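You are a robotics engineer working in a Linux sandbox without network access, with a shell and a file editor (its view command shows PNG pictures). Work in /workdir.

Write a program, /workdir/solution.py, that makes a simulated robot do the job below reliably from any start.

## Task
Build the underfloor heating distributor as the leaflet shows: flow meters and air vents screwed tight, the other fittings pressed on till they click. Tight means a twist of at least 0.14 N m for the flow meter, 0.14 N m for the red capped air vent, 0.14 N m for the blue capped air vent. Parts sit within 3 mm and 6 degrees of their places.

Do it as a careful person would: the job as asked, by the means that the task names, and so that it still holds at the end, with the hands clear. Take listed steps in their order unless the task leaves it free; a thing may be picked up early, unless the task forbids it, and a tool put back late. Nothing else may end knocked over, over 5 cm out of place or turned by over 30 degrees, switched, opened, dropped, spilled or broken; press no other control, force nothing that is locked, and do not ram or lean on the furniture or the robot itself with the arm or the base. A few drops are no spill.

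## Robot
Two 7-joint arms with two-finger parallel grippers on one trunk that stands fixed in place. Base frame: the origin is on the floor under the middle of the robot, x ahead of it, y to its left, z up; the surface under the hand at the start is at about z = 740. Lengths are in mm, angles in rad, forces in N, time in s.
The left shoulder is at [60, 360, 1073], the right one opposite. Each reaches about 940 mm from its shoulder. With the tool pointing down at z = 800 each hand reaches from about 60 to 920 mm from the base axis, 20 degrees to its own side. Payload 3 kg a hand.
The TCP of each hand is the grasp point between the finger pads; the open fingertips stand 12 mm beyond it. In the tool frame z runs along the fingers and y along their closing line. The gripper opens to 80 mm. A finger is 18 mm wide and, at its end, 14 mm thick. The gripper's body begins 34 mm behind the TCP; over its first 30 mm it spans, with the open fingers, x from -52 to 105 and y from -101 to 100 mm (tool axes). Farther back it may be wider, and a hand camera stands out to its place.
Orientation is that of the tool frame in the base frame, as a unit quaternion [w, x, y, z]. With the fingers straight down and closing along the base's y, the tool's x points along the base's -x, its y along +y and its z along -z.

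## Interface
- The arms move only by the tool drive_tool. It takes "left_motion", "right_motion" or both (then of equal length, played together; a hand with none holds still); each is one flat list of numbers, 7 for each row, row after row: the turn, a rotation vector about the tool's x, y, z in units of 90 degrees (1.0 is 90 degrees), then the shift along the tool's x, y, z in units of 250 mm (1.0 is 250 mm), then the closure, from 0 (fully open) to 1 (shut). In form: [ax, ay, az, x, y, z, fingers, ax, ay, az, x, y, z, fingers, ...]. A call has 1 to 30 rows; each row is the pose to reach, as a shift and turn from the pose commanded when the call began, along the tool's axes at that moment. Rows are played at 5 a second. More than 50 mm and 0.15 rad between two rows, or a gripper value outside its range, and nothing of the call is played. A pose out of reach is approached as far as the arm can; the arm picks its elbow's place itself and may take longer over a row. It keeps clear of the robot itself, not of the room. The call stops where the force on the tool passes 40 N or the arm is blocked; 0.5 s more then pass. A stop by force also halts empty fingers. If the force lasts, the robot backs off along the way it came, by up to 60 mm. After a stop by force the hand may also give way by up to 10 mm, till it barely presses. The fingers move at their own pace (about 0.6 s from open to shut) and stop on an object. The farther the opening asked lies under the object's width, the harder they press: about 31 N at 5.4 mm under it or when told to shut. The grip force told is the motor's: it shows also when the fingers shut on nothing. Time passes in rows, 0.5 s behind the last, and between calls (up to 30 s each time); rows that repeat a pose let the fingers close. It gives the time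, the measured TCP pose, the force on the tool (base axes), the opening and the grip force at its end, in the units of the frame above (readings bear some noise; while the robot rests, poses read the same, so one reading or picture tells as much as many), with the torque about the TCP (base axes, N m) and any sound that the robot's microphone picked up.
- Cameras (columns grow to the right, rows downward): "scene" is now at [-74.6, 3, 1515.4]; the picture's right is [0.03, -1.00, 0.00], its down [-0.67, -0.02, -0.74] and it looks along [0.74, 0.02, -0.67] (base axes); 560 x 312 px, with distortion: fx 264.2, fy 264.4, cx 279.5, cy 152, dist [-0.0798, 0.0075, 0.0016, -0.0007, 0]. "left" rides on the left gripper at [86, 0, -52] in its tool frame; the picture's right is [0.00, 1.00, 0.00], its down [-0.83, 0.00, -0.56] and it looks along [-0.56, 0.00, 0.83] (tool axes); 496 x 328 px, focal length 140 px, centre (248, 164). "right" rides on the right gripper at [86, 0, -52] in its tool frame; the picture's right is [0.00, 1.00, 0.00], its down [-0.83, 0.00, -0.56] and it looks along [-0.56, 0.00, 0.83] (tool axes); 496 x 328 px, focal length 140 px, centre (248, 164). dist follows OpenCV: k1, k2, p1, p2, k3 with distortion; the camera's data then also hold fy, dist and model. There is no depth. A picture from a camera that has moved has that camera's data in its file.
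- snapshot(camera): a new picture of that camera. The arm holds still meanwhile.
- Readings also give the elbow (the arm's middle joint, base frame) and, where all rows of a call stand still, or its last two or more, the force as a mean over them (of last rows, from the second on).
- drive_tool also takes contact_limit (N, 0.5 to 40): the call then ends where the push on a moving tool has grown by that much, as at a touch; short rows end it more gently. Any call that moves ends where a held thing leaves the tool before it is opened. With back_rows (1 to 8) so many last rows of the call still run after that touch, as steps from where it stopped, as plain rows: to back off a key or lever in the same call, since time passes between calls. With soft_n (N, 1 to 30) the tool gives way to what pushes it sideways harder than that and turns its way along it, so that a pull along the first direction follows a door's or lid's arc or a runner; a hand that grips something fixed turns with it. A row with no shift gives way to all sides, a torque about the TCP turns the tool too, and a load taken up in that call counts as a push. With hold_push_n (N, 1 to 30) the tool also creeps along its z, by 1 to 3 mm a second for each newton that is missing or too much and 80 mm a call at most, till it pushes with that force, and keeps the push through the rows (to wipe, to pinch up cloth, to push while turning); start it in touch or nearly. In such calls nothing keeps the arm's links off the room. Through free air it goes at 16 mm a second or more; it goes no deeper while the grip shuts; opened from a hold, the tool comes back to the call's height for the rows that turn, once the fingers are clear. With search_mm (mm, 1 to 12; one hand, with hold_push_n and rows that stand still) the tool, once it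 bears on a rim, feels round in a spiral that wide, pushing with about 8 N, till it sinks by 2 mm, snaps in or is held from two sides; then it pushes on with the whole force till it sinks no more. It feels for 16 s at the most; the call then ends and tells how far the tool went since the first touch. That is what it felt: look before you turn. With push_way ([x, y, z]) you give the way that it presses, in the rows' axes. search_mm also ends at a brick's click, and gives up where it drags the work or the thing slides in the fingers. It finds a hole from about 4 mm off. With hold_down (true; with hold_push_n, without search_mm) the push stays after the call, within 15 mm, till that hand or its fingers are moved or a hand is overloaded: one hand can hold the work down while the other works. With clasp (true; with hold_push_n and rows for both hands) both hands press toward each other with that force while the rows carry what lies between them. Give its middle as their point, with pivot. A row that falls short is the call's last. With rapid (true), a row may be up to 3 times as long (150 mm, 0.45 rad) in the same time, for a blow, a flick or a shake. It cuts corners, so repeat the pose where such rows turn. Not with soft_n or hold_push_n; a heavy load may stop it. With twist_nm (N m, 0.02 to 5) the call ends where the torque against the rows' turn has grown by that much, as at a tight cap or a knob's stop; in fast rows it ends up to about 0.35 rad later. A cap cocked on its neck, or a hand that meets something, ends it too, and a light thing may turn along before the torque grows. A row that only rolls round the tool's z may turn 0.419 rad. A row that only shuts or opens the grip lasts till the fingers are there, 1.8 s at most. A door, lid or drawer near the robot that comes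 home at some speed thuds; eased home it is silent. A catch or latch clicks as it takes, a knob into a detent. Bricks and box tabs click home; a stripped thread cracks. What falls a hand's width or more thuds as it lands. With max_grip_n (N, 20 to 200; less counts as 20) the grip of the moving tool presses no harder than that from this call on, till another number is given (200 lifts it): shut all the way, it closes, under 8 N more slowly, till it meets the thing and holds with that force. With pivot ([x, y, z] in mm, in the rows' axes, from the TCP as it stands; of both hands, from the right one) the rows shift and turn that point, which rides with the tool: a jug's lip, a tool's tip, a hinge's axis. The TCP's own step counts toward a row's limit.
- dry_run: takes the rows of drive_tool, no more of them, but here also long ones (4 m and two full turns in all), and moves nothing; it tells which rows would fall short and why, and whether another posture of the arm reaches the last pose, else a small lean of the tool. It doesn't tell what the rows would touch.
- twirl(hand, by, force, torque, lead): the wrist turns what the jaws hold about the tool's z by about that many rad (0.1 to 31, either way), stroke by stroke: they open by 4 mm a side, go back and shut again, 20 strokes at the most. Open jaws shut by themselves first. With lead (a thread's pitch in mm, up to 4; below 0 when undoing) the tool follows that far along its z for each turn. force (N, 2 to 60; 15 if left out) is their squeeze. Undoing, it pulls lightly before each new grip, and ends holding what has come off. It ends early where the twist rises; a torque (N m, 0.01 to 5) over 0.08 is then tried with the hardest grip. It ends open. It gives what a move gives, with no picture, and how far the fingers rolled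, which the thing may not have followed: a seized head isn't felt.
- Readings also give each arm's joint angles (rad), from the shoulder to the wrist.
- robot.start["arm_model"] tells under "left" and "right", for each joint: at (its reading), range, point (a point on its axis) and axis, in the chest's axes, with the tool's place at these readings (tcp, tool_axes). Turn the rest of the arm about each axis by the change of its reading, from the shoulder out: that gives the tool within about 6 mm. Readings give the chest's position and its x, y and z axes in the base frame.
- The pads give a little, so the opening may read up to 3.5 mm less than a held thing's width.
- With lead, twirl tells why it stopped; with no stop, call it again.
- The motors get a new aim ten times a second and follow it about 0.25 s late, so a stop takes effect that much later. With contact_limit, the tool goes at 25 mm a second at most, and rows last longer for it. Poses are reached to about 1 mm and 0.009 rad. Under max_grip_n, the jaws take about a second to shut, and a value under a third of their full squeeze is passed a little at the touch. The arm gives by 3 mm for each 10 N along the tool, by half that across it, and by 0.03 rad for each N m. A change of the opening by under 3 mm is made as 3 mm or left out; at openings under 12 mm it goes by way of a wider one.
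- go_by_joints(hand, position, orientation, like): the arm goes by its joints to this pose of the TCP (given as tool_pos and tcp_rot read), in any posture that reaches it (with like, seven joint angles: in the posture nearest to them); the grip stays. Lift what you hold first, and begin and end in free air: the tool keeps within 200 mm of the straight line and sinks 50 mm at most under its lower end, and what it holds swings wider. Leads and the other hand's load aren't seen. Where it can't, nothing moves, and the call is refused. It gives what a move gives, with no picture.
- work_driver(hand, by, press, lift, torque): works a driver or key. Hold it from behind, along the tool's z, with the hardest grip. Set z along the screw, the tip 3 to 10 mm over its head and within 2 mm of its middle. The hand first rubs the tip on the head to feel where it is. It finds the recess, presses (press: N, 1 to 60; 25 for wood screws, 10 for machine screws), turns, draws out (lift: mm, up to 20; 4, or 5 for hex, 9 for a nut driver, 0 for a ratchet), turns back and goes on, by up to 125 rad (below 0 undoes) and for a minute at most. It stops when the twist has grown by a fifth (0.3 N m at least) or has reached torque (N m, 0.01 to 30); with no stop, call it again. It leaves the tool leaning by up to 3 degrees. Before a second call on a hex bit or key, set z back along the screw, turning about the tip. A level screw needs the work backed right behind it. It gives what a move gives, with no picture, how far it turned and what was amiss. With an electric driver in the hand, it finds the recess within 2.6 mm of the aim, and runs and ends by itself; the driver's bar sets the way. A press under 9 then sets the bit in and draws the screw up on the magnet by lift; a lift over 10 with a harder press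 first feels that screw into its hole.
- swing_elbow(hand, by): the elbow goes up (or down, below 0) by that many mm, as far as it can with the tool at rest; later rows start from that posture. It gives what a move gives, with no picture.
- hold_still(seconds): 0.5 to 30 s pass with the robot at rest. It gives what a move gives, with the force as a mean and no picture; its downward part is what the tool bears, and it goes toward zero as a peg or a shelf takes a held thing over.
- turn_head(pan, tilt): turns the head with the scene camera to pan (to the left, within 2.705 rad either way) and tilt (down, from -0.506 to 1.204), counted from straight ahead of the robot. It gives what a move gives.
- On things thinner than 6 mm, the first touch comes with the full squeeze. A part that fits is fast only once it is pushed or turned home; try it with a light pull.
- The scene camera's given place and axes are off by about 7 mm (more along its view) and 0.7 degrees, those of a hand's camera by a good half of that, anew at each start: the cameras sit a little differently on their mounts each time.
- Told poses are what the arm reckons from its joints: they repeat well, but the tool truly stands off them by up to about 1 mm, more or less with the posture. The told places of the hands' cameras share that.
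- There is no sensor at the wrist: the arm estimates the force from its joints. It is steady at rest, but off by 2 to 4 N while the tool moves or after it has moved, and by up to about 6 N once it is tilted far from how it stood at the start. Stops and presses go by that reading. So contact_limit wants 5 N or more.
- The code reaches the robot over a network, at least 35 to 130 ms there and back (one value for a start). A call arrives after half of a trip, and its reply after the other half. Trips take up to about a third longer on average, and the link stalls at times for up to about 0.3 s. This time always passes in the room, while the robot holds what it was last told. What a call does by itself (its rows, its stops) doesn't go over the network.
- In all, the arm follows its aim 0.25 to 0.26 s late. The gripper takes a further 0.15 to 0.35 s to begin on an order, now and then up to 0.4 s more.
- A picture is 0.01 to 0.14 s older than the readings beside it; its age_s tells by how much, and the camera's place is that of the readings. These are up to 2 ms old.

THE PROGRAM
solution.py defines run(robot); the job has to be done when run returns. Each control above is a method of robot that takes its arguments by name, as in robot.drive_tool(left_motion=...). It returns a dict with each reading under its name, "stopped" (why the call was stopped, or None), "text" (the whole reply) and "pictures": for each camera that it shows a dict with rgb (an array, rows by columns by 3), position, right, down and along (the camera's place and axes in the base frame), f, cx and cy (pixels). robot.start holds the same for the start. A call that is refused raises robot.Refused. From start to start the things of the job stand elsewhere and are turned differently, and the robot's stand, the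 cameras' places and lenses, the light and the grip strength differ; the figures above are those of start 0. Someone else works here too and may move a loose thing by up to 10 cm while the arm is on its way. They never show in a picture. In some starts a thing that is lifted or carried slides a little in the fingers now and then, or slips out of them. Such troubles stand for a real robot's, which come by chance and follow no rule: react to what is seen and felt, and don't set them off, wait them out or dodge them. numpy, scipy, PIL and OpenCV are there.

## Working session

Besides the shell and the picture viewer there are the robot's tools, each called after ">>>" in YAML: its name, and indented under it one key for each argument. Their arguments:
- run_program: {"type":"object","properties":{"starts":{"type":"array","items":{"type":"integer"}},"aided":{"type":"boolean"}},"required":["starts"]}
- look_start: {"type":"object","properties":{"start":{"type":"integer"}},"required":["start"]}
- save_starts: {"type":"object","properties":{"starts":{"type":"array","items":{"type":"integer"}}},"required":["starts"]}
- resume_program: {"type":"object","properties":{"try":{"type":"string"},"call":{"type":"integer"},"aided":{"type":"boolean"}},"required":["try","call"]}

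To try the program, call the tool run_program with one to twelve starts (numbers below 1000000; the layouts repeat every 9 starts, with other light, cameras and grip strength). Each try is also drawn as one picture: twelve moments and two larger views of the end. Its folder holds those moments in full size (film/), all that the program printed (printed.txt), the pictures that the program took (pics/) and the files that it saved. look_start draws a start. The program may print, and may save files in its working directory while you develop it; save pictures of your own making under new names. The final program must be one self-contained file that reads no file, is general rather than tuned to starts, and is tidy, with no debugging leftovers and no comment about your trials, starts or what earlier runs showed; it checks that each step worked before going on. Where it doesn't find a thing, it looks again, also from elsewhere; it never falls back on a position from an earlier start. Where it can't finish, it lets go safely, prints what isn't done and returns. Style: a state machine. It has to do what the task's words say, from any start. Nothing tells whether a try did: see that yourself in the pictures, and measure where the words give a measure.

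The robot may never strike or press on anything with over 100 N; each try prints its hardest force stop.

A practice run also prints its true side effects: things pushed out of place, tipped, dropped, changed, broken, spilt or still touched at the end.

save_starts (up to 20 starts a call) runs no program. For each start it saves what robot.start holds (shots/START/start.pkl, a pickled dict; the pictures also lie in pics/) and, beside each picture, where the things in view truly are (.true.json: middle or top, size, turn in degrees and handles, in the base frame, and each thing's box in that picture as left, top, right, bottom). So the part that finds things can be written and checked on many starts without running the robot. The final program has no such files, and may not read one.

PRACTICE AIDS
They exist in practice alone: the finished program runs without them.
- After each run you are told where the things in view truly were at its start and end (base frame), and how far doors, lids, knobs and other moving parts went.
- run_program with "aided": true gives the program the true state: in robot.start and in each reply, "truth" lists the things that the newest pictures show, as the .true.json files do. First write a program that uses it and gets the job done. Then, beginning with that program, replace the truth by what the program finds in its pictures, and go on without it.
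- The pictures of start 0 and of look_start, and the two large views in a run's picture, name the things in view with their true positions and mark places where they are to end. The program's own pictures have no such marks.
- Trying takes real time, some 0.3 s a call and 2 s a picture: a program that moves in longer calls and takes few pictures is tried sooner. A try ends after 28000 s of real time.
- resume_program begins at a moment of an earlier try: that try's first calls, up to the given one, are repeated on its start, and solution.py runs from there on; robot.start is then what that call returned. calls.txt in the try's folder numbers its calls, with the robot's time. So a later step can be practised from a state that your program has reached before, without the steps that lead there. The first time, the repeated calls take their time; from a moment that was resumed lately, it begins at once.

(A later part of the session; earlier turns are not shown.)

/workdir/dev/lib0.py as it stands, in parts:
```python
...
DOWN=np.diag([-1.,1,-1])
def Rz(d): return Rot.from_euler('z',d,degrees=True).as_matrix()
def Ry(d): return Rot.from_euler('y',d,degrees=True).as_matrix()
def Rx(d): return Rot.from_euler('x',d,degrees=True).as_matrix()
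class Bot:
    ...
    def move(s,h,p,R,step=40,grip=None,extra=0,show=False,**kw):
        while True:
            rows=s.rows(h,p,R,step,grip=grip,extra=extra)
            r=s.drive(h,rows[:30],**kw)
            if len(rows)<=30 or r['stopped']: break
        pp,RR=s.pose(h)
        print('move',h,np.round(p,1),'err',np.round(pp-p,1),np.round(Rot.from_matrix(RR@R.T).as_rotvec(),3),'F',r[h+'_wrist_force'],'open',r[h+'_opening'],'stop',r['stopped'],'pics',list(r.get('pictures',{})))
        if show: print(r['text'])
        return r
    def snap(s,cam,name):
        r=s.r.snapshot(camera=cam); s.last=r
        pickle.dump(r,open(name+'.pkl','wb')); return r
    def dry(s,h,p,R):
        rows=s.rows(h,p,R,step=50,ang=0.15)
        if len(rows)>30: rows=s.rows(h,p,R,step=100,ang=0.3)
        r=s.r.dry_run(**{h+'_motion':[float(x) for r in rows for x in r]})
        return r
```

>>> run_program:
  starts: [0]

```text
start 0: the program crashed; ended at 5 s after 30 calls; force stops 0; side effects: none; picture: runs/003_start0/film.png
truly, at the start (base frame, mm): red banded manifold bar middle [930.0, 258.0, 778.0], turned -90.0 degrees; blue banded manifold bar middle [930.0, -267.0, 778.0], turned -90.0 degrees; bar clamp middle [566.0, 288.0, 747.0], turned -123.0 degrees; bar clamp middle [606.0, 342.0, 747.0], turned -94.0 degrees; bar clamp middle [598.0, -376.0, 747.0], turned -52.0 degrees; bar clamp middle [744.0, -388.0, 747.0], turned -95.0 degrees; flow meter middle [729.0, 214.0, 769.0], turned -76.0 degrees; flow meter middle [835.0, 234.0, 769.0], turned -120.0 degrees; flow meter middle [856.0, 337.0, 769.0], turned -126.0 degrees; valve actuator middle [847.0, -238.0, 765.0], turned -81.0 degrees; valve actuator middle [746.0, -205.0, 765.0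], turned -112.0 degrees; valve actuator middle [857.0, -348.0, 765.0], turned -60.0 degrees; red capped air vent middle [764.0, 160.0, 764.0], turned -65.0 degrees; blue capped air vent middle [833.0, -167.0, 764.0], turned -117.0 degrees; red dial thermometer middle [730.0, 291.0, 751.0], turned -97.0 degrees; blue dial thermometer middle [734.0, -290.0, 751.0], turned -63.0 degrees
truly, at the end (base frame, mm): red banded manifold bar middle [930.0, 258.0, 778.0], turned -90.0 degrees; blue banded manifold bar middle [930.0, -267.0, 778.0], turned -90.0 degrees; bar clamp middle [566.0, 288.0, 747.0], turned -123.0 degrees; bar clamp middle [606.0, 342.0, 747.0], turned -94.0 degrees; bar clamp middle [598.0, -376.0, 747.0], turned -52.0 degrees; bar clamp middle [744.0, -388.0, 747.0], turned -95.0 degrees; flow meter middle [729.0, 214.0, 769.0], turned -76.0 degrees; flow meter middle [835.0, 234.0, 769.0], turned -120.0 degrees; flow meter middle [856.0, 337.0, 769.0], turned -126.0 degrees; valve actuator middle [847.0, -238.0, 765.0], turned -81.0 degrees; valve actuator middle [746.0, -205.0, 765.0], turned -112.0 degrees; valve actuator middle [857.0, -348.0, 765.0], turned -60.0 degrees; red capped air vent middle [764.0, 160.0, 764.0], turned -65.0 degrees; blue capped air vent middle [833.0, -167.0, 764.0], turned -117.0 degrees; red dial thermometer middle [730.0, 291.0, 751.0], turned -97.0 degrees; blue dial thermometer middle [734.0, -290.0, 751.0], turned -63.0 degrees
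 950 every row is in reach
left 0 800 left hand would fall short: row 9, 10 (row 9: the arm is stretched; short by 43.0 mm and 0.0 rad; no clear posture reaches the last pose from here)
left 0 860 left hand would fall short: row 9, 10 (row 9: the arm is stretched; short by 42.0 mm and 0.0 rad; no clear posture reaches the last pose from here)
left 0 950 left hand would fall short: row 8, 9 (row 8: the arm is stretched; short by 43.0 mm and 0.0 rad; no clear posture reaches the last pose from here)
left 15 800 left hand would fall short: row 10 (row 10: the arm is stretched; short by 33.0 mm and 0.017 rad; no clear posture reaches the last pose from here)
left 15 860 left hand would fall short: row 10 (row 10: the arm is stretched; short by 26.0 mm and 0.017 rad; no clear posture reaches the last pose from here)
left 15 950 left hand would fall short: row 9 (row 9: the arm is stretched; short by 28.0 mm and 0.017 rad; no clear posture reaches the last pose from here)
left 30 800 every row is in reach
left 30 860 every row is in reach
left 30 950 every row is in reach
left 45 800 every row is in reach
left 45 860 every row is in reach
left 45 950 every row is in reach
900 every row is in reach
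950 right hand would fall short: row 8 (row 8: the arm is stretched; short by 26.0 mm and 0.052 rad; no clear posture reaches the last pose from here)
1000 right hand would fall short: row 8, 9 (row 8: the arm is stretched; short by 39.0 mm and 0.07 rad; no clear posture reaches the last pose from here)
move right [ 850 -100  950] err [ 0.6 -1.5 -1.2] [ 0.001 -0.    -0.002] F [1.2, 1.1, -0.1] open 80.0 stop None pics []
taken
Traceback (most recent call last):
  File "solution.py", line 51, in run
    b.move('right',[930,-80,920],Ry(-40)@DOWN); b.snap('right','a2')
    ~~~~~~^^^^^^^^^^^^^^^^^^^^^^^^^^^^^^^^^^^^
  File "solution.py", line 25, in move
    rows=s.rows(h,p,R,step,grip=grip,extra=extra)
  File "solution.py", line 15, in rows
    p0,R0=s.pose(h); d=R0.T@(np.array(p,float)-p0); rv=Rot.from_matrix(R0.T@R).as_rotvec()
          ~~~~~~^^^
  File "solution.py", line 13, in pose
    def pose(s,h): return np.array(s.last[h+'_tool_pos'],float), q2R(s.last[h+'_tcp_rot'])
                                   ~~~~~~^^^^^^^^^^^^^^^
KeyError: 'right_tool_pos'
```

```bash
cd /workdir; ls -R runs/003_start0 | head -40; head -50 runs/003_start0/printed.txt; cat runs/003_start0/calls.txt | head -5
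```

```text
runs/003_start0:
a1.pkl
calls.txt
film
film.png
pics
printed.txt
solution.py

runs/003_start0/film:
00_0s.png
01_0s.png
02_0s.png
03_5s.png
04_5s.png
05_5s.png
06_5s.png
07_5s.png
08_5s.png
09_5s.png
10_5s.png
11_5s.png

runs/003_start0/pics:
000_left.json
000_left.png
000_right.json
000_right.png
000_scene.json
000_scene.png
031_right.json
031_right.png
move right [ 650 -250 1050] err [0.  0.5 0.3] [ 0.    -0.002  0.002] F [-0.2, 0.6, 0.2] open 80.0 stop None pics []
time: 1.0
left_tool_pos: [562.7, 254.5, 1127.2]
left_tcp_rot: [0.0, 0.0, 1.0, 0.0]
left_wrist_force: [0.3, 0.1, 0.9]
left_ft_torque: [0.08, 0.07, -0.17]
left_opening: 80.0
left_finger_force: 0.0
left_joint angles: [0.101, -0.138, 0.101, 2.082, 0.016, 1.197, 0.195]
left_elbow: [97.0, 347.9, 1397.0]
right_tool_pos: [650.0, -249.5, 1050.3]
right_tcp_rot: [0.001, -0.001, 1.0, 0.0]
right_wrist_force: [-0.2, 0.6, 0.2]
right_ft_torque: [-0.16, -0.09, -0.05]
right_opening: 80.0
right_finger_force: 0.0
right_joint angles: [0.101, 0.175, 0.089, 1.899, -0.019, 1.066, 0.197]
right_elbow: [194.0, -339.0, 1369.9]
right joints allow a turn about the tool's z of: [1.92, -3.84]
chest position: [-0.2, -0.0, 1073.1]
chest axes: [[1.0, 0.0, 0.0002], [0.0, 1.0, 0.0], [-0.0002, 0.0, 1.0]]
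head pan, tilt: [0.033, 0.738]
dict_keys(['stopped', 'text', 'time', 'left_tool_pos', 'left_tcp_rot', 'left_wrist_force', 'left_ft_torque', 'left_opening', 'left_finger_force', 'left_joint angles', 'left_elbow', 'right_tool_pos', 'right_tcp_rot', 'right_wrist_force', 'right_ft_torque', 'right_opening', 'right_finger_force', 'right_joint angles', 'right_elbow', "right joints allow a turn about the tool's z of", 'chest position', 'chest axes', 'head pan, tilt', 'pictures'])
right 0 800 right hand would fall short: row 7, 8 (row 7: the arm is stretched; short by 45.0 mm and 0.0 rad; no clear posture reaches the last pose from here)
right 0 860 right hand would fall short: row 6, 7 (row 6: the arm is stretched; short by 36.0 mm and 0.0 rad; no clear posture reaches the last pose from here)
right 0 950 right hand would fall short: row 5, 6 (row 5: the arm is stretched; short by 33.0 mm and 0.0 rad; no clear posture reaches the last pose from here)
right 15 800 right hand would fall short: row 8 (row 8: the arm is stretched; short by 33.0 mm and 0.017 rad; no clear posture reaches the last pose from here)
right 15 860 right hand would fall short: row 7 (row 7: the arm is stretched; short by 25.0 mm and 0.017 rad; no clear posture reaches the last pose from here)
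right 15 950 right hand would fall short: row 6 (row 6: the arm is stretched; short by 26.0 mm and 0.017 rad; no clear posture reaches the last pose from here; it does with the tool turned by [0.0, -0.524, 0.0] rad about the base axes)
right 30 800 every row is in reach
right 30 860 every row is in reach
right 30 950 every row is in reach
right 45 800 every row is in reach
right 45 860 every row is in reach
right 45 950 every row is in reach
left 0 800 left hand would fall short: row 9, 10 (row 9: the arm is stretched; short by 43.0 mm and 0.0 rad; no clear posture reaches the last pose from here)
left 0 860 left hand would fall short: row 9, 10 (row 9: the arm is stretched; short by 42.0 mm and 0.0 rad; no clear posture reaches the last pose from here)
left 0 950 left hand would fall short: row 8, 9 (row 8: the arm is stretched; short by 43.0 mm and 0.0 rad; no clear posture reaches the last pose from here)
left 15 800 left hand would fall short: row 10 (row 10: the arm is stretched; short by 33.0 mm and 0.017 rad; no clear posture reaches the last pose from here)
left 15 860 left hand would fall short: row 10 (row 10: the arm is stretched; short by 26.0 mm and 0.017 rad; no clear posture reaches the last pose from here)
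left 15 950 left hand would fall short: row 9 (row 9: the arm is stretched; short by 28.0 mm and 0.017 rad; no clear posture reaches the last pose from here)
left 30 800 every row is in reach
left 30 860 every row is in reach
left 30 950 every row is in reach
left 45 800 every row is in reach
left 45 860 every row is in reach
left 45 950 every row is in reach
900 every row is in reach
950 right hand would fall short: row 8 (row 8: the arm is stretched; short by 26.0 mm and 0.052 rad; no clear posture reaches the last pose from here)
1000 right hand would fall short: row 8, 9 (row 8: the arm is stretched; short by 39.0 mm and 0.07 rad; no clear posture reaches the last pose from here)
1 1.0 s drive_tool
2 1.0 s dry_run
3 1.1 s dry_run
4 1.1 s dry_run
5 1.2 s dry_run
```

```bash
cd /workdir; python3 - <<'EOF'
s=open('dev/lib0.py').read()
s=s.replace("""r=s.r.snapshot(camera=cam); s.last=r
        pickle.dump(r,open(name+'.pkl','wb')); return r""","""r=s.r.snapshot(camera=cam); r['state']={k:v for k,v in s.last.items() if k!='pictures'}
        pickle.dump(r,open(name+'.pkl','wb')); return r""")
open('dev/lib0.py','w').write(s)
import pickle
r=pickle.load(open('runs/003_start0/a1.pkl','rb'));print(r.keys(),r['text'])
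EOF
cat > dev/e1.py <<'EOF'
def run(robot):
    b=Bot(robot)
    b.move('left',[500,400,1100],DOWN)
    b.move('right',[850,-100,950],Ry(-30)@DOWN); b.snap('right','a1')
    b.move('right',[930,-100,920],Ry(-40)@DOWN); b.snap('right','a2')
    b.move('right',[800,-150,1000],DOWN)
    b.move('right',[800,-150,1000],Rz(179)@DOWN)
    for i,(p,t) in enumerate((([900,-100,960],70),([960,-100,920],85),([990,-160,900],85),([985,-160,850],85),([960,-50,900],85),([955,-50,850],85))):
        R=Ry(-t)@Rz(179)@DOWN
        print(b.dry('right',p,R)['text'])
        b.move('right',p,R); b.snap('right','b%d'%i)
    b.move('right',[800,-150,1000],Ry(-60)@Rz(179)@DOWN)
    b.move('right',[600,-350,1100],Rz(179)@DOWN)
    b.move('left',[700,200,1000],Rz(170)@DOWN)
    for i,(p,t) in enumerate((([900,100,960],70),([980,90,900],85),([975,90,850],85))):
        R=Ry(-t)@Rz(179)@DOWN
        print(b.dry('left',p,R)['text'])
        b.move('left',p,R); b.snap('left','c%d'%i)
EOF
cat dev/lib0.py dev/e1.py > solution.py
```

```text
dict_keys(['stopped', 'text', 'taken', 'pictures']) taken
```

>>> run_program:
  starts: [0]

```text
start 0: the program ran to its end; ended at 37 s after 37 calls; force stops 0; side effects: none; picture: runs/004_start0/film.png
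truly, at the start (base frame, mm): red banded manifold bar middle [930.0, 258.0, 778.0], turned -90.0 degrees; blue banded manifold bar middle [930.0, -267.0, 778.0], turned -90.0 degrees; bar clamp middle [566.0, 288.0, 747.0], turned -123.0 degrees; bar clamp middle [606.0, 342.0, 747.0], turned -94.0 degrees; bar clamp middle [598.0, -376.0, 747.0], turned -52.0 degrees; bar clamp middle [744.0, -388.0, 747.0], turned -95.0 degrees; flow meter middle [729.0, 214.0, 769.0], turned -76.0 degrees; flow meter middle [835.0, 234.0, 769.0], turned -120.0 degrees; flow meter middle [856.0, 337.0, 769.0], turned -126.0 degrees; valve actuator middle [847.0, -238.0, 765.0], turned -81.0 degrees; valve actuator middle [746.0, -205.0, 765.0], turned -112.0 degrees; valve actuator middle [857.0, -348.0, 765.0], turned -60.0 degrees; red capped air vent middle [764.0, 160.0, 764.0], turned -65.0 degrees; blue capped air vent middle [833.0, -167.0, 764.0], turned -117.0 degrees; red dial thermometer middle [730.0, 291.0, 751.0], turned -97.0 degrees; blue dial thermometer middle [734.0, -290.0, 751.0], turned -63.0 degrees
truly, at the end (base frame, mm): red banded manifold bar middle [930.0, 258.0, 778.0], turned -90.0 degrees; blue banded manifold bar middle [930.0, -267.0, 778.0], turned -90.0 degrees; bar clamp middle [566.0, 288.0, 747.0], turned -123.0 degrees; bar clamp middle [606.0, 342.0, 747.0], turned -94.0 degrees; bar clamp middle [598.0, -376.0, 747.0], turned -52.0 degrees; bar clamp middle [744.0, -388.0, 747.0], turned -95.0 degrees; flow meter middle [729.0, 214.0, 769.0], turned -76.0 degrees; flow meter middle [835.0, 234.0, 769.0], turned -120.0 degrees; flow meter middle [856.0, 337.0, 769.0], turned -126.0 degrees; valve actuator middle [847.0, -238.0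, 765.0], turned -81.0 degrees; valve actuator middle [746.0, -205.0, 765.0], turned -112.0 degrees; valve actuator middle [857.0, -348.0, 765.0], turned -60.0 degrees; red capped air vent middle [764.0, 160.0, 764.0], turned -65.0 degrees; blue capped air vent middle [833.0, -167.0, 764.0], turned -117.0 degrees; red dial thermometer middle [730.0, 291.0, 751.0], turned -97.0 degrees; blue dial thermometer middle [734.0, -290.0, 751.0], turned -63.0 degrees
[ 960 -100  920] err [-10.1  -0.3   6.9] [-0.005  0.047 -0.003] F [2.9, 1.7, 0.7] open 80.0 stop None pics []
right hand would fall short: row 1, 2 (row 1: the arm is stretched; short by 36.0 mm and 0.017 rad; no clear posture reaches the last pose from here)
move right [ 990 -160  900] err [-39.7  57.1  25.8] [-0.005  0.047 -0.003] F [2.6, 1.9, 0.7] open 80.0 stop None pics []
right hand would fall short: row 1, 2, 3 (row 1: the arm is stretched; short by 30.0 mm and 0.017 rad; no clear posture reaches the last pose from here)
move right [ 985 -160  850] err [-34.5  55.   72.3] [-0.005  0.047 -0.003] F [2.7, 2.0, 2.2] open 80.0 stop None pics []
right hand would fall short: row 1, 2 (row 1: the arm is stretched; short by 27.0 mm and 0.017 rad; no clear posture reaches the last pose from here)
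move right [960 -50 900] err [-10.6 -50.7  21.4] [-0.005  0.047 -0.003] F [3.7, 0.3, 3.1] open 80.0 stop None pics []
right hand would fall short: row 1, 2 (row 1: the arm is stretched; short by 39.0 mm and 0.017 rad; no clear posture reaches the last pose from here)
move right [955 -50 850] err [ -7.  -48.   67.3] [-0.005  0.047 -0.003] F [3.5, 0.6, 2.2] open 80.0 stop None pics []
move right [ 800 -150 1000] err [148.1  52.  -82.6] [-0.005 -0.389 -0.002] F [3.5, 0.6, 2.2] open 80.0 stop None pics []
move right [ 600 -350 1100] err [ 0.6 -1.3 -0.8] [ 0.002 -0.006 -0.001] F [-0.4, 1.2, -0.5] open 80.0 stop None pics []
move left [ 700  200 1000] err [-27.7  27.7  13. ] [-0.002  0.002 -0.401] F [1.1, 1.2, 1.3] open 80.0 stop None pics []
left hand would fall short: row 1, 2, 3, 4, 5, 6, 7, 8, 9 (row 1: joint 7 at its end (1 is at the shoulder); short by 28.0 mm and 0.14 rad; another posture of the arm reaches the last pose)
move left [900 100 960] err [-226.8  125.9   51.9] [ 0.341  1.182 -0.483] F [0.3, -0.1, 0.3] open 80.0 stop None pics []
left hand would fall short: row 1, 2, 3, 4, 5, 6, 7, 8, 9, 10, 11 (row 1: joint 7 at its end (1 is at the shoulder); short by 32.0 mm and 0.14 rad; no clear posture reaches the last pose from here)
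move left [980  90 900] err [-306.6  136.   112.1] [ 0.411  1.434 -0.449] F [0.4, 0.0, 0.4] open 80.0 stop None pics []
left hand would fall short: row 1, 2, 3, 4, 5, 6, 7, 8, 9, 10, 11 (row 1: joint 7 at its end (1 is at the shoulder); short by 32.0 mm and 0.14 rad; no clear posture reaches the last pose from here)
move left [975  90 850] err [-300.7  136.2  161.4] [ 0.411  1.426 -0.449] F [0.9, -0.3, 0.8] open 80.0 stop None pics []
```

```bash
cd /workdir; cat runs/004_start0/printed.txt | head -12; cat runs/004_start0/calls.txt; cat > dev/show.py <<'EOF'
import sys,pickle,cv2,numpy as np
# usage: show.py out scale rot(0/1) cols files...
out,scale,rot,cols=sys.argv[1],float(sys.argv[2]),int(sys.argv[3]),int(sys.argv[4])
ims=[]
for f in sys.argv[5:]:
    crop=None
    if ':' in f: f,c=f.split(':');crop=[int(x) for x in c.split(',')]
    if f.endswith('pkl'):
        r=pickle.load(open(f,'rb')); im=list(r['pictures'].values())[0]['rgb'][:,:,::-1]
    else: im=cv2.imread(f)
    if crop: im=im[crop[1]:crop[3],crop[0]:crop[2]]
    if rot: im=im[::-1,::-1]
    ims.append(cv2.resize(np.ascontiguousarray(im),None,fx=scale,fy=scale,interpolation=cv2.INTER_CUBIC))
H=max(i.shape[0] for i in ims);W=max(i.shape[1] for i in ims)
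rows=(len(ims)+cols-1)//cols
o=np.zeros((rows*H,cols*W,3),np.uint8)
for k,i in enumerate(ims): o[k//cols*H:k//cols*H+i.shape[0],k%cols*W:k%cols*W+i.shape[1]]=i
cv2.imwrite(out,o)
EOF
python3 dev/show.py v/a.png 3 0 1 runs/004_start0/b1.pkl; python3 dev/show.py v/b.png 3 1 1 runs/004_start0/a2.pkl
```

```text
move left [ 500  400 1100] err [-0.1  0.4 -0.3] [-0.002  0.    -0.002] F [1.3, 1.0, 1.2] open 80.0 stop None pics []
move right [ 850 -100  950] err [0.5 0.1 0.8] [-0.001  0.004 -0.002] F [1.4, 0.4, 0.7] open 80.0 stop None pics []
move right [ 930 -100  920] err [-0.8 -0.1 -0.2] [0.004 0.002 0.008] F [1.1, 1.2, 0.3] open 80.0 stop None pics []
move right [ 800 -150 1000] err [-0.3  1.5  0.4] [-0.004 -0.008 -0.008] F [0.4, 0.2, -1.8] open 80.0 stop None pics []
move right [ 800 -150 1000] err [-0.3 -0.2 -1.7] [-0.    -0.002  0.009] F [0.3, -0.1, -0.4] open 80.0 stop None pics []
every row is in reach
move right [ 900 -100  960] err [ 0.5 -0.2  0.6] [ 0.002  0.004 -0.003] F [2.8, 1.3, 2.1] open 80.0 stop None pics []
right hand would fall short: row 2 (row 2: the arm is stretched; short by 12.0 mm and 0.052 rad; no clear posture reaches the last pose from here)
move right [ 960 -100  920] err [-10.1  -0.3   6.9] [-0.005  0.047 -0.003] F [2.9, 1.7, 0.7] open 80.0 stop None pics []
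right hand would fall short: row 1, 2 (row 1: the arm is stretched; short by 36.0 mm and 0.017 rad; no clear posture reaches the last pose from here)
move right [ 990 -160  900] err [-39.7  57.1  25.8] [-0.005  0.047 -0.003] F [2.6, 1.9, 0.7] open 80.0 stop None pics []
right hand would fall short: row 1, 2, 3 (row 1: the arm is stretched; short by 30.0 mm and 0.017 rad; no clear posture reaches the last pose from here)
1 1.6 s drive_tool
2 3.7 s drive_tool
3 3.8 s snapshot
4 5.1 s drive_tool
5 5.1 s snapshot
6 6.9 s drive_tool
7 12.4 s drive_tool
8 12.5 s dry_run
9 15.2 s drive_tool
10 15.3 s snapshot
11 15.3 s dry_run
12 16.9 s drive_tool
13 17.0 s snapshot
14 17.0 s dry_run
15 18.2 s drive_tool
16 18.2 s snapshot
17 18.3 s dry_run
18 19.2 s drive_tool
19 19.2 s snapshot
20 19.3 s dry_run
21 20.3 s drive_tool
22 20.4 s snapshot
23 20.4 s dry_run
24 21.4 s drive_tool
25 21.4 s snapshot
26 22.2 s drive_tool
27 27.4 s drive_tool
28 33.9 s drive_tool
29 34.0 s dry_run
30 35.5 s drive_tool
31 35.5 s snapshot
32 35.6 s dry_run
33 36.4 s drive_tool
34 36.4 s snapshot
35 36.5 s dry_run
36 37.2 s drive_tool
37 37.3 s snapshot
```

View /workdir/v/a.png

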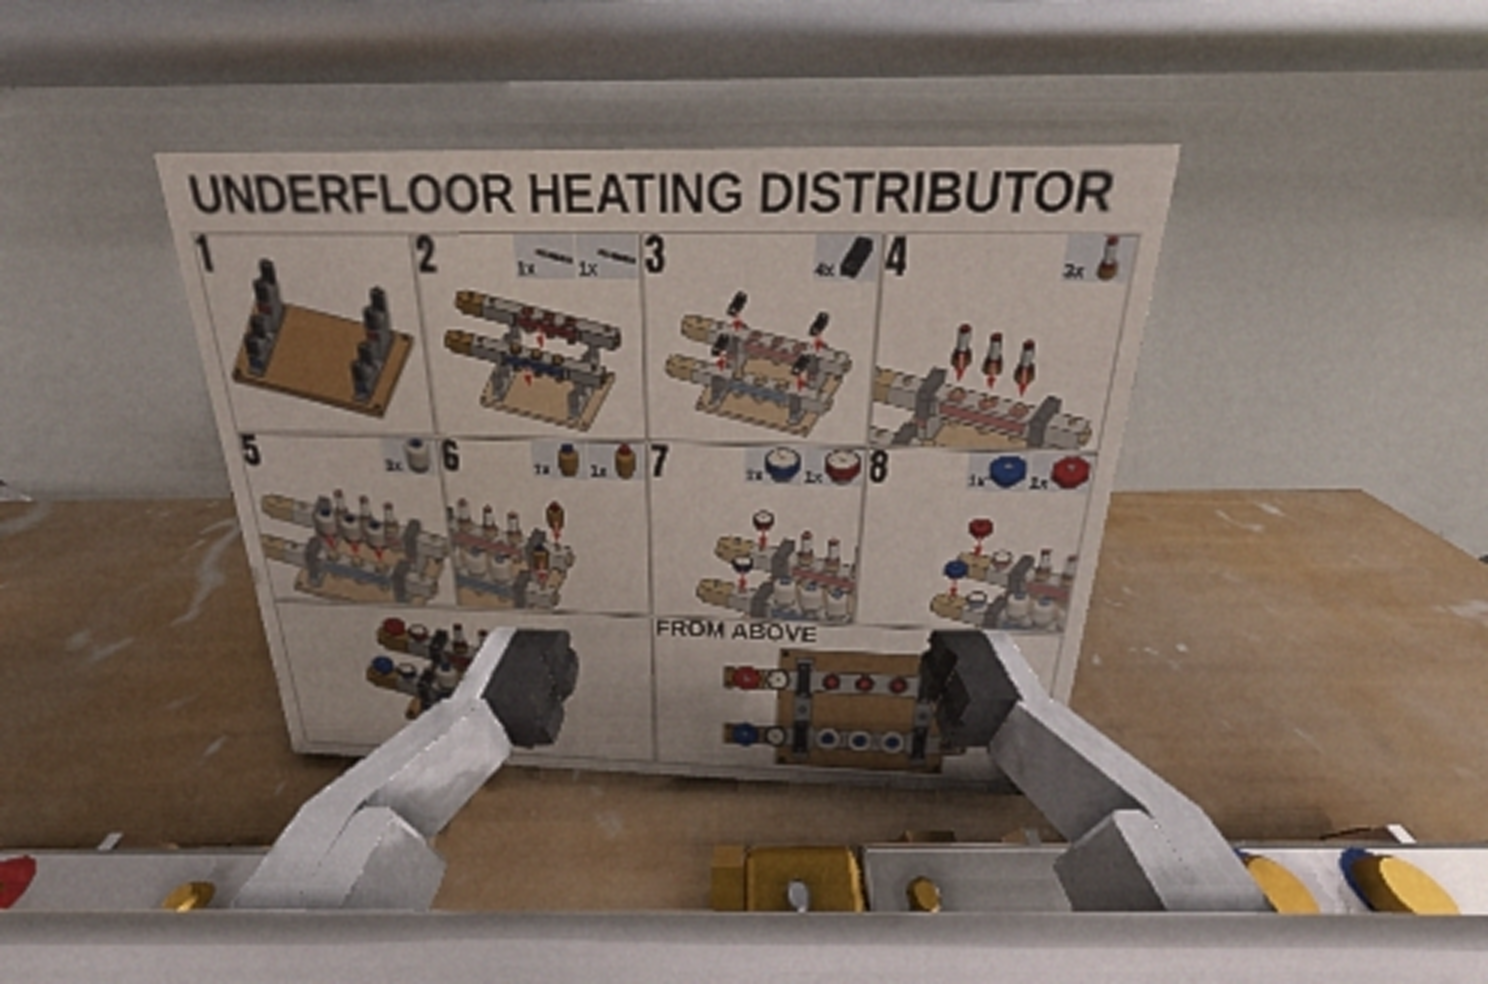

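View /workdir/v/b.png

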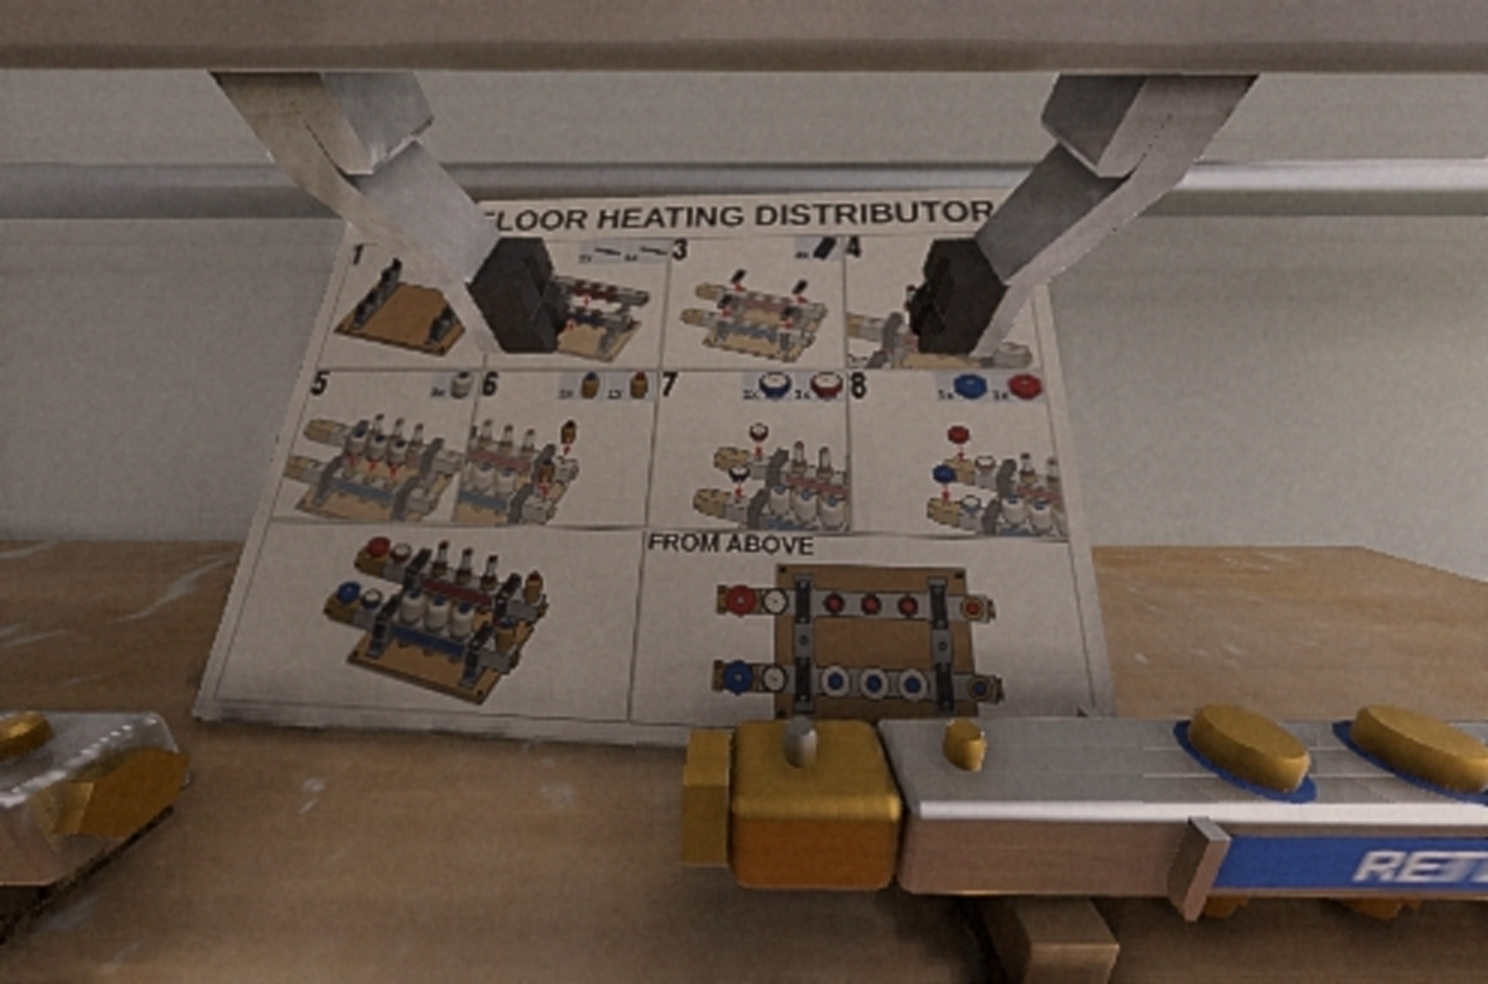

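```bash
cd /workdir; python3 - <<'EOF'
s=open('dev/lib0.py').read()
s=s.replace("if show: print(r['text'])","if show or np.linalg.norm(pp-p)>5: print(r['text'][:400])")
open('dev/lib0.py','w').write(s)
EOF
cat > dev/e1.py <<'EOF'
def run(robot):
    b=Bot(robot)
    b.move('left',[500,450,1100],DOWN)
    k=0
    def v(h,p,yaw,tilt=0,roll=0):
        nonlocal k
        b.move(h,p,Rz(yaw)@Ry(-tilt)@Rx(roll)@DOWN,extra=1); b.snap(h,'%s%02d'%(h[0],k)); k+=1
    h='right'
    v(h,[600,-200,950],0); v(h,[600,-200,950],90); v(h,[600,-200,950],180);v(h,[600,-200,950],90,-25);v(h,[600,-200,950],0,-30);v(h,[600,-200,950],-60)
    v(h,[600,-200,850],0); v(h,[550,-100,850],0,20)
    v(h,[720,-20,920],0,-20); v(h,[780,-20,920],0,0); v(h,[720,-90,900],0,-10); v(h,[800,-90,920],0,0)
    v(h,[760,-90,920],90,0); v(h,[760,-20,920],90,0);v(h,[740,0,920],90,20)
    v(h,[760,-90,920],170,0)
    v(h,[740,-300,920],0,0);v(h,[740,-290,830],0,-15); v(h,[675,-305,810],0,0); v(h,[598,-376,790],0,0)
    v(h,[840,-240,850],0,0); v(h,[830,-167,850],0,0)
    v(h,[920,-267,860],0,30); v(h,[920,-380,860],0,30); v(h,[915,-170,860],0,35)
    v(h,[850,-267,900],0,0)
    b.move(h,[500,-450,1100],DOWN)
    h='left'
    v(h,[600,200,950],0); v(h,[600,200,950],90); v(h,[600,200,950],-90);v(h,[600,200,950],-90,-25);v(h,[600,200,950],0,-30)
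    v(h,[600,200,850],0); v(h,[550,100,850],0,20)
    v(h,[720,0,920],0,-20); v(h,[780,50,920],0,0); v(h,[720,70,900],0,-10); v(h,[740,0,920],-90,0)
    v(h,[730,214,930],0,0);v(h,[730,214,830],0,0); v(h,[764,160,830],0,0);v(h,[730,291,830],0,0); v(h,[820,410,830],0,0)
    v(h,[850,258,900],0,0)
    v(h,[920,258,860],0,30); v(h,[920,380,860],0,30); v(h,[915,160,860],0,35)
EOF
cat dev/lib0.py dev/e1.py > solution.py
```

```text
(no output)
```

>>> run_program:
  starts: [0]

```text
start 0: the program ran to its end; ended at 110 s after 94 calls; force stops 0; side effects: none; picture: runs/005_start0/film.png
truly, at the start (base frame, mm): red banded manifold bar middle [930.0, 258.0, 778.0], turned -90.0 degrees; blue banded manifold bar middle [930.0, -267.0, 778.0], turned -90.0 degrees; bar clamp middle [566.0, 288.0, 747.0], turned -123.0 degrees; bar clamp middle [606.0, 342.0, 747.0], turned -94.0 degrees; bar clamp middle [598.0, -376.0, 747.0], turned -52.0 degrees; bar clamp middle [744.0, -388.0, 747.0], turned -95.0 degrees; flow meter middle [729.0, 214.0, 769.0], turned -76.0 degrees; flow meter middle [835.0, 234.0, 769.0], turned -120.0 degrees; flow meter middle [856.0, 337.0, 769.0], turned -126.0 degrees; valve actuator middle [847.0, -238.0, 765.0], turned -81.0 degrees; valve actuator middle [746.0, -205.0, 765.0], turned -112.0 degrees; valve actuator middle [857.0, -348.0, 765.0], turned -60.0 degrees; red capped air vent middle [764.0, 160.0, 764.0], turned -65.0 degrees; blue capped air vent middle [833.0, -167.0, 764.0], turned -117.0 degrees; red dial thermometer middle [730.0, 291.0, 751.0], turned -97.0 degrees; blue dial thermometer middle [734.0, -290.0, 751.0], turned -63.0 degrees
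truly, at the end (base frame, mm): red banded manifold bar middle [930.0, 258.0, 778.0], turned -90.0 degrees; blue banded manifold bar middle [930.0, -267.0, 778.0], turned -90.0 degrees; bar clamp middle [566.0, 288.0, 747.0], turned -123.0 degrees; bar clamp middle [606.0, 342.0, 747.0], turned -94.0 degrees; bar clamp middle [598.0, -376.0, 747.0], turned -52.0 degrees; bar clamp middle [744.0, -388.0, 747.0], turned -95.0 degrees; flow meter middle [729.0, 214.0, 769.0], turned -76.0 degrees; flow meter middle [835.0, 234.0, 769.0], turned -120.0 degrees; flow meter middle [856.0, 337.0, 769.0], turned -126.0 degrees; valve actuator middle [847.0, -238.0, 765.0], turned -81.0 degrees; valve actuator middle [746.0, -205.0, 765.0], turned -112.0 degrees; valve actuator middle [857.0, -348.0, 765.0], turned -60.0 degrees; red capped air vent middle [764.0, 160.0, 764.0], turned -65.0 degrees; blue capped air vent middle [833.0, -167.0, 764.0], turned -117.0 degrees; red dial thermometer middle [730.0, 291.0, 751.0], turned -97.0 degrees; blue dial thermometer middle [734.0, -290.0, 751.0], turned -63.0 degrees
 -0.003] F [0.2, 0.4, 1.1] open 80.0 stop None pics []
move left [600 200 950] err [0.4 0.1 0.9] [-0.001  0.001 -0.   ] F [1.1, -1.4, 2.4] open 80.0 stop None pics []
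move left [600 200 950] err [ 0.  -0.6 -0.2] [-0.    -0.004  0.004] F [1.4, -0.8, 0.7] open 80.0 stop None pics []
move left [600 200 950] err [-0.4  0.6 -0.3] [-0.004  0.     0.001] F [1.0, 0.6, 0.5] open 80.0 stop None pics []
move left [600 200 850] err [-0.3 -0.1  0.7] [0.006 0.    0.002] F [0.9, 1.7, 1.9] open 80.0 stop None pics []
move left [550 100 850] err [0.2 0.1 0.2] [-0.005  0.003 -0.007] F [0.8, 0.6, 1.6] open 80.0 stop None pics []
move left [720   0 920] err [-7.9  5.1 -3.5] [ 0.    -0.032  0.002] F [-0.6, 0.2, 0.9] open 80.0 stop None pics []
time: 86.7
left_tool_pos: [712.1, 5.1, 916.5]
left_tcp_rot: [-0.158, -0.001, 0.987, 0.0]
left_wrist_force: [-0.6, 0.2, 0.9]
left_ft_torque: [-0.01, -0.27, -0.09]
left_opening: 80.0
left_finger_force: 0.0
left_joint angles: [0.417, 1.159, 0.119, 0.593, 0.037, 1.674, 0.48]
left_elbow: [351.1, 221.1, 1124.9]
left hand out of reach, approached as far as the arm can: row 6 (row 6: the arm is stretched;
move left [780  50 920] err [ 0.5 -0.2  0. ] [0.002 0.002 0.002] F [0.0, -0.3, 2.2] open 80.0 stop None pics []
move left [720  70 900] err [-0.8  0.3  0.9] [-0.004 -0.002  0.   ] F [1.1, 0.2, 2.1] open 80.0 stop None pics []
move left [740   0 920] err [ 0.8  0.3 -1.2] [ 0.001  0.004 -0.003] F [0.2, 0.1, 0.7] open 80.0 stop None pics []
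move left [730 214 930] err [-0.6 -0.3  0.4] [ 0.002 -0.006  0.004] F [1.3, -0.8, 1.2] open 80.0 stop None pics []
move left [730 214 830] err [-0.6 -0.1  0. ] [0.002 0.004 0.002] F [0.5, 0.2, 0.6] open 80.0 stop None pics []
move left [764 160 830] err [ 0.2 -0.4  0.2] [ 0.002  0.002 -0.006] F [0.0, -0.3, 0.5] open 80.0 stop None pics []
move left [730 291 830] err [-0.7  0.5 -0.5] [-0.006  0.     0.004] F [0.2, -0.4, 0.6] open 80.0 stop None pics []
move left [820 410 830] err [ 0.1 -0.7 -0.2] [ 0.     0.    -0.004] F [0.7, 0.3, 0.4] open 80.0 stop None pics []
move left [850 258 900] err [ 0.1 -0.5  0.3] [ 0.002 -0.002  0.   ] F [0.5, -0.6, 0.8] open 80.0 stop None pics []
move left [920 258 860] err [0.2 0.7 0.2] [ 0.001 -0.    -0.002] F [0.1, 0.6, 1.6] open 80.0 stop None pics []
move left [920 380 860] err [-0.3 -0.2  0. ] [-0.002 -0.     0.006] F [0.5, -0.9, 1.0] open 80.0 stop None pics []
move left [915 160 860] err [-0.9 -0.5 -0.4] [ 0.003 -0.    -0.003] F [1.0, -0.4, 1.2] open 80.0 stop None pics []
```

```bash
cd /workdir; R=runs/005_start0; python3 dev/show.py v/a.png 2 1 2 $R/r08.pkl $R/r09.pkl $R/r10.pkl $R/r12.pkl;  python3 dev/show.py v/b.png 2 1 2 $R/r22.pkl $R/r23.pkl $R/l43.pkl $R/l45.pkl
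```

```text
(no output)
```

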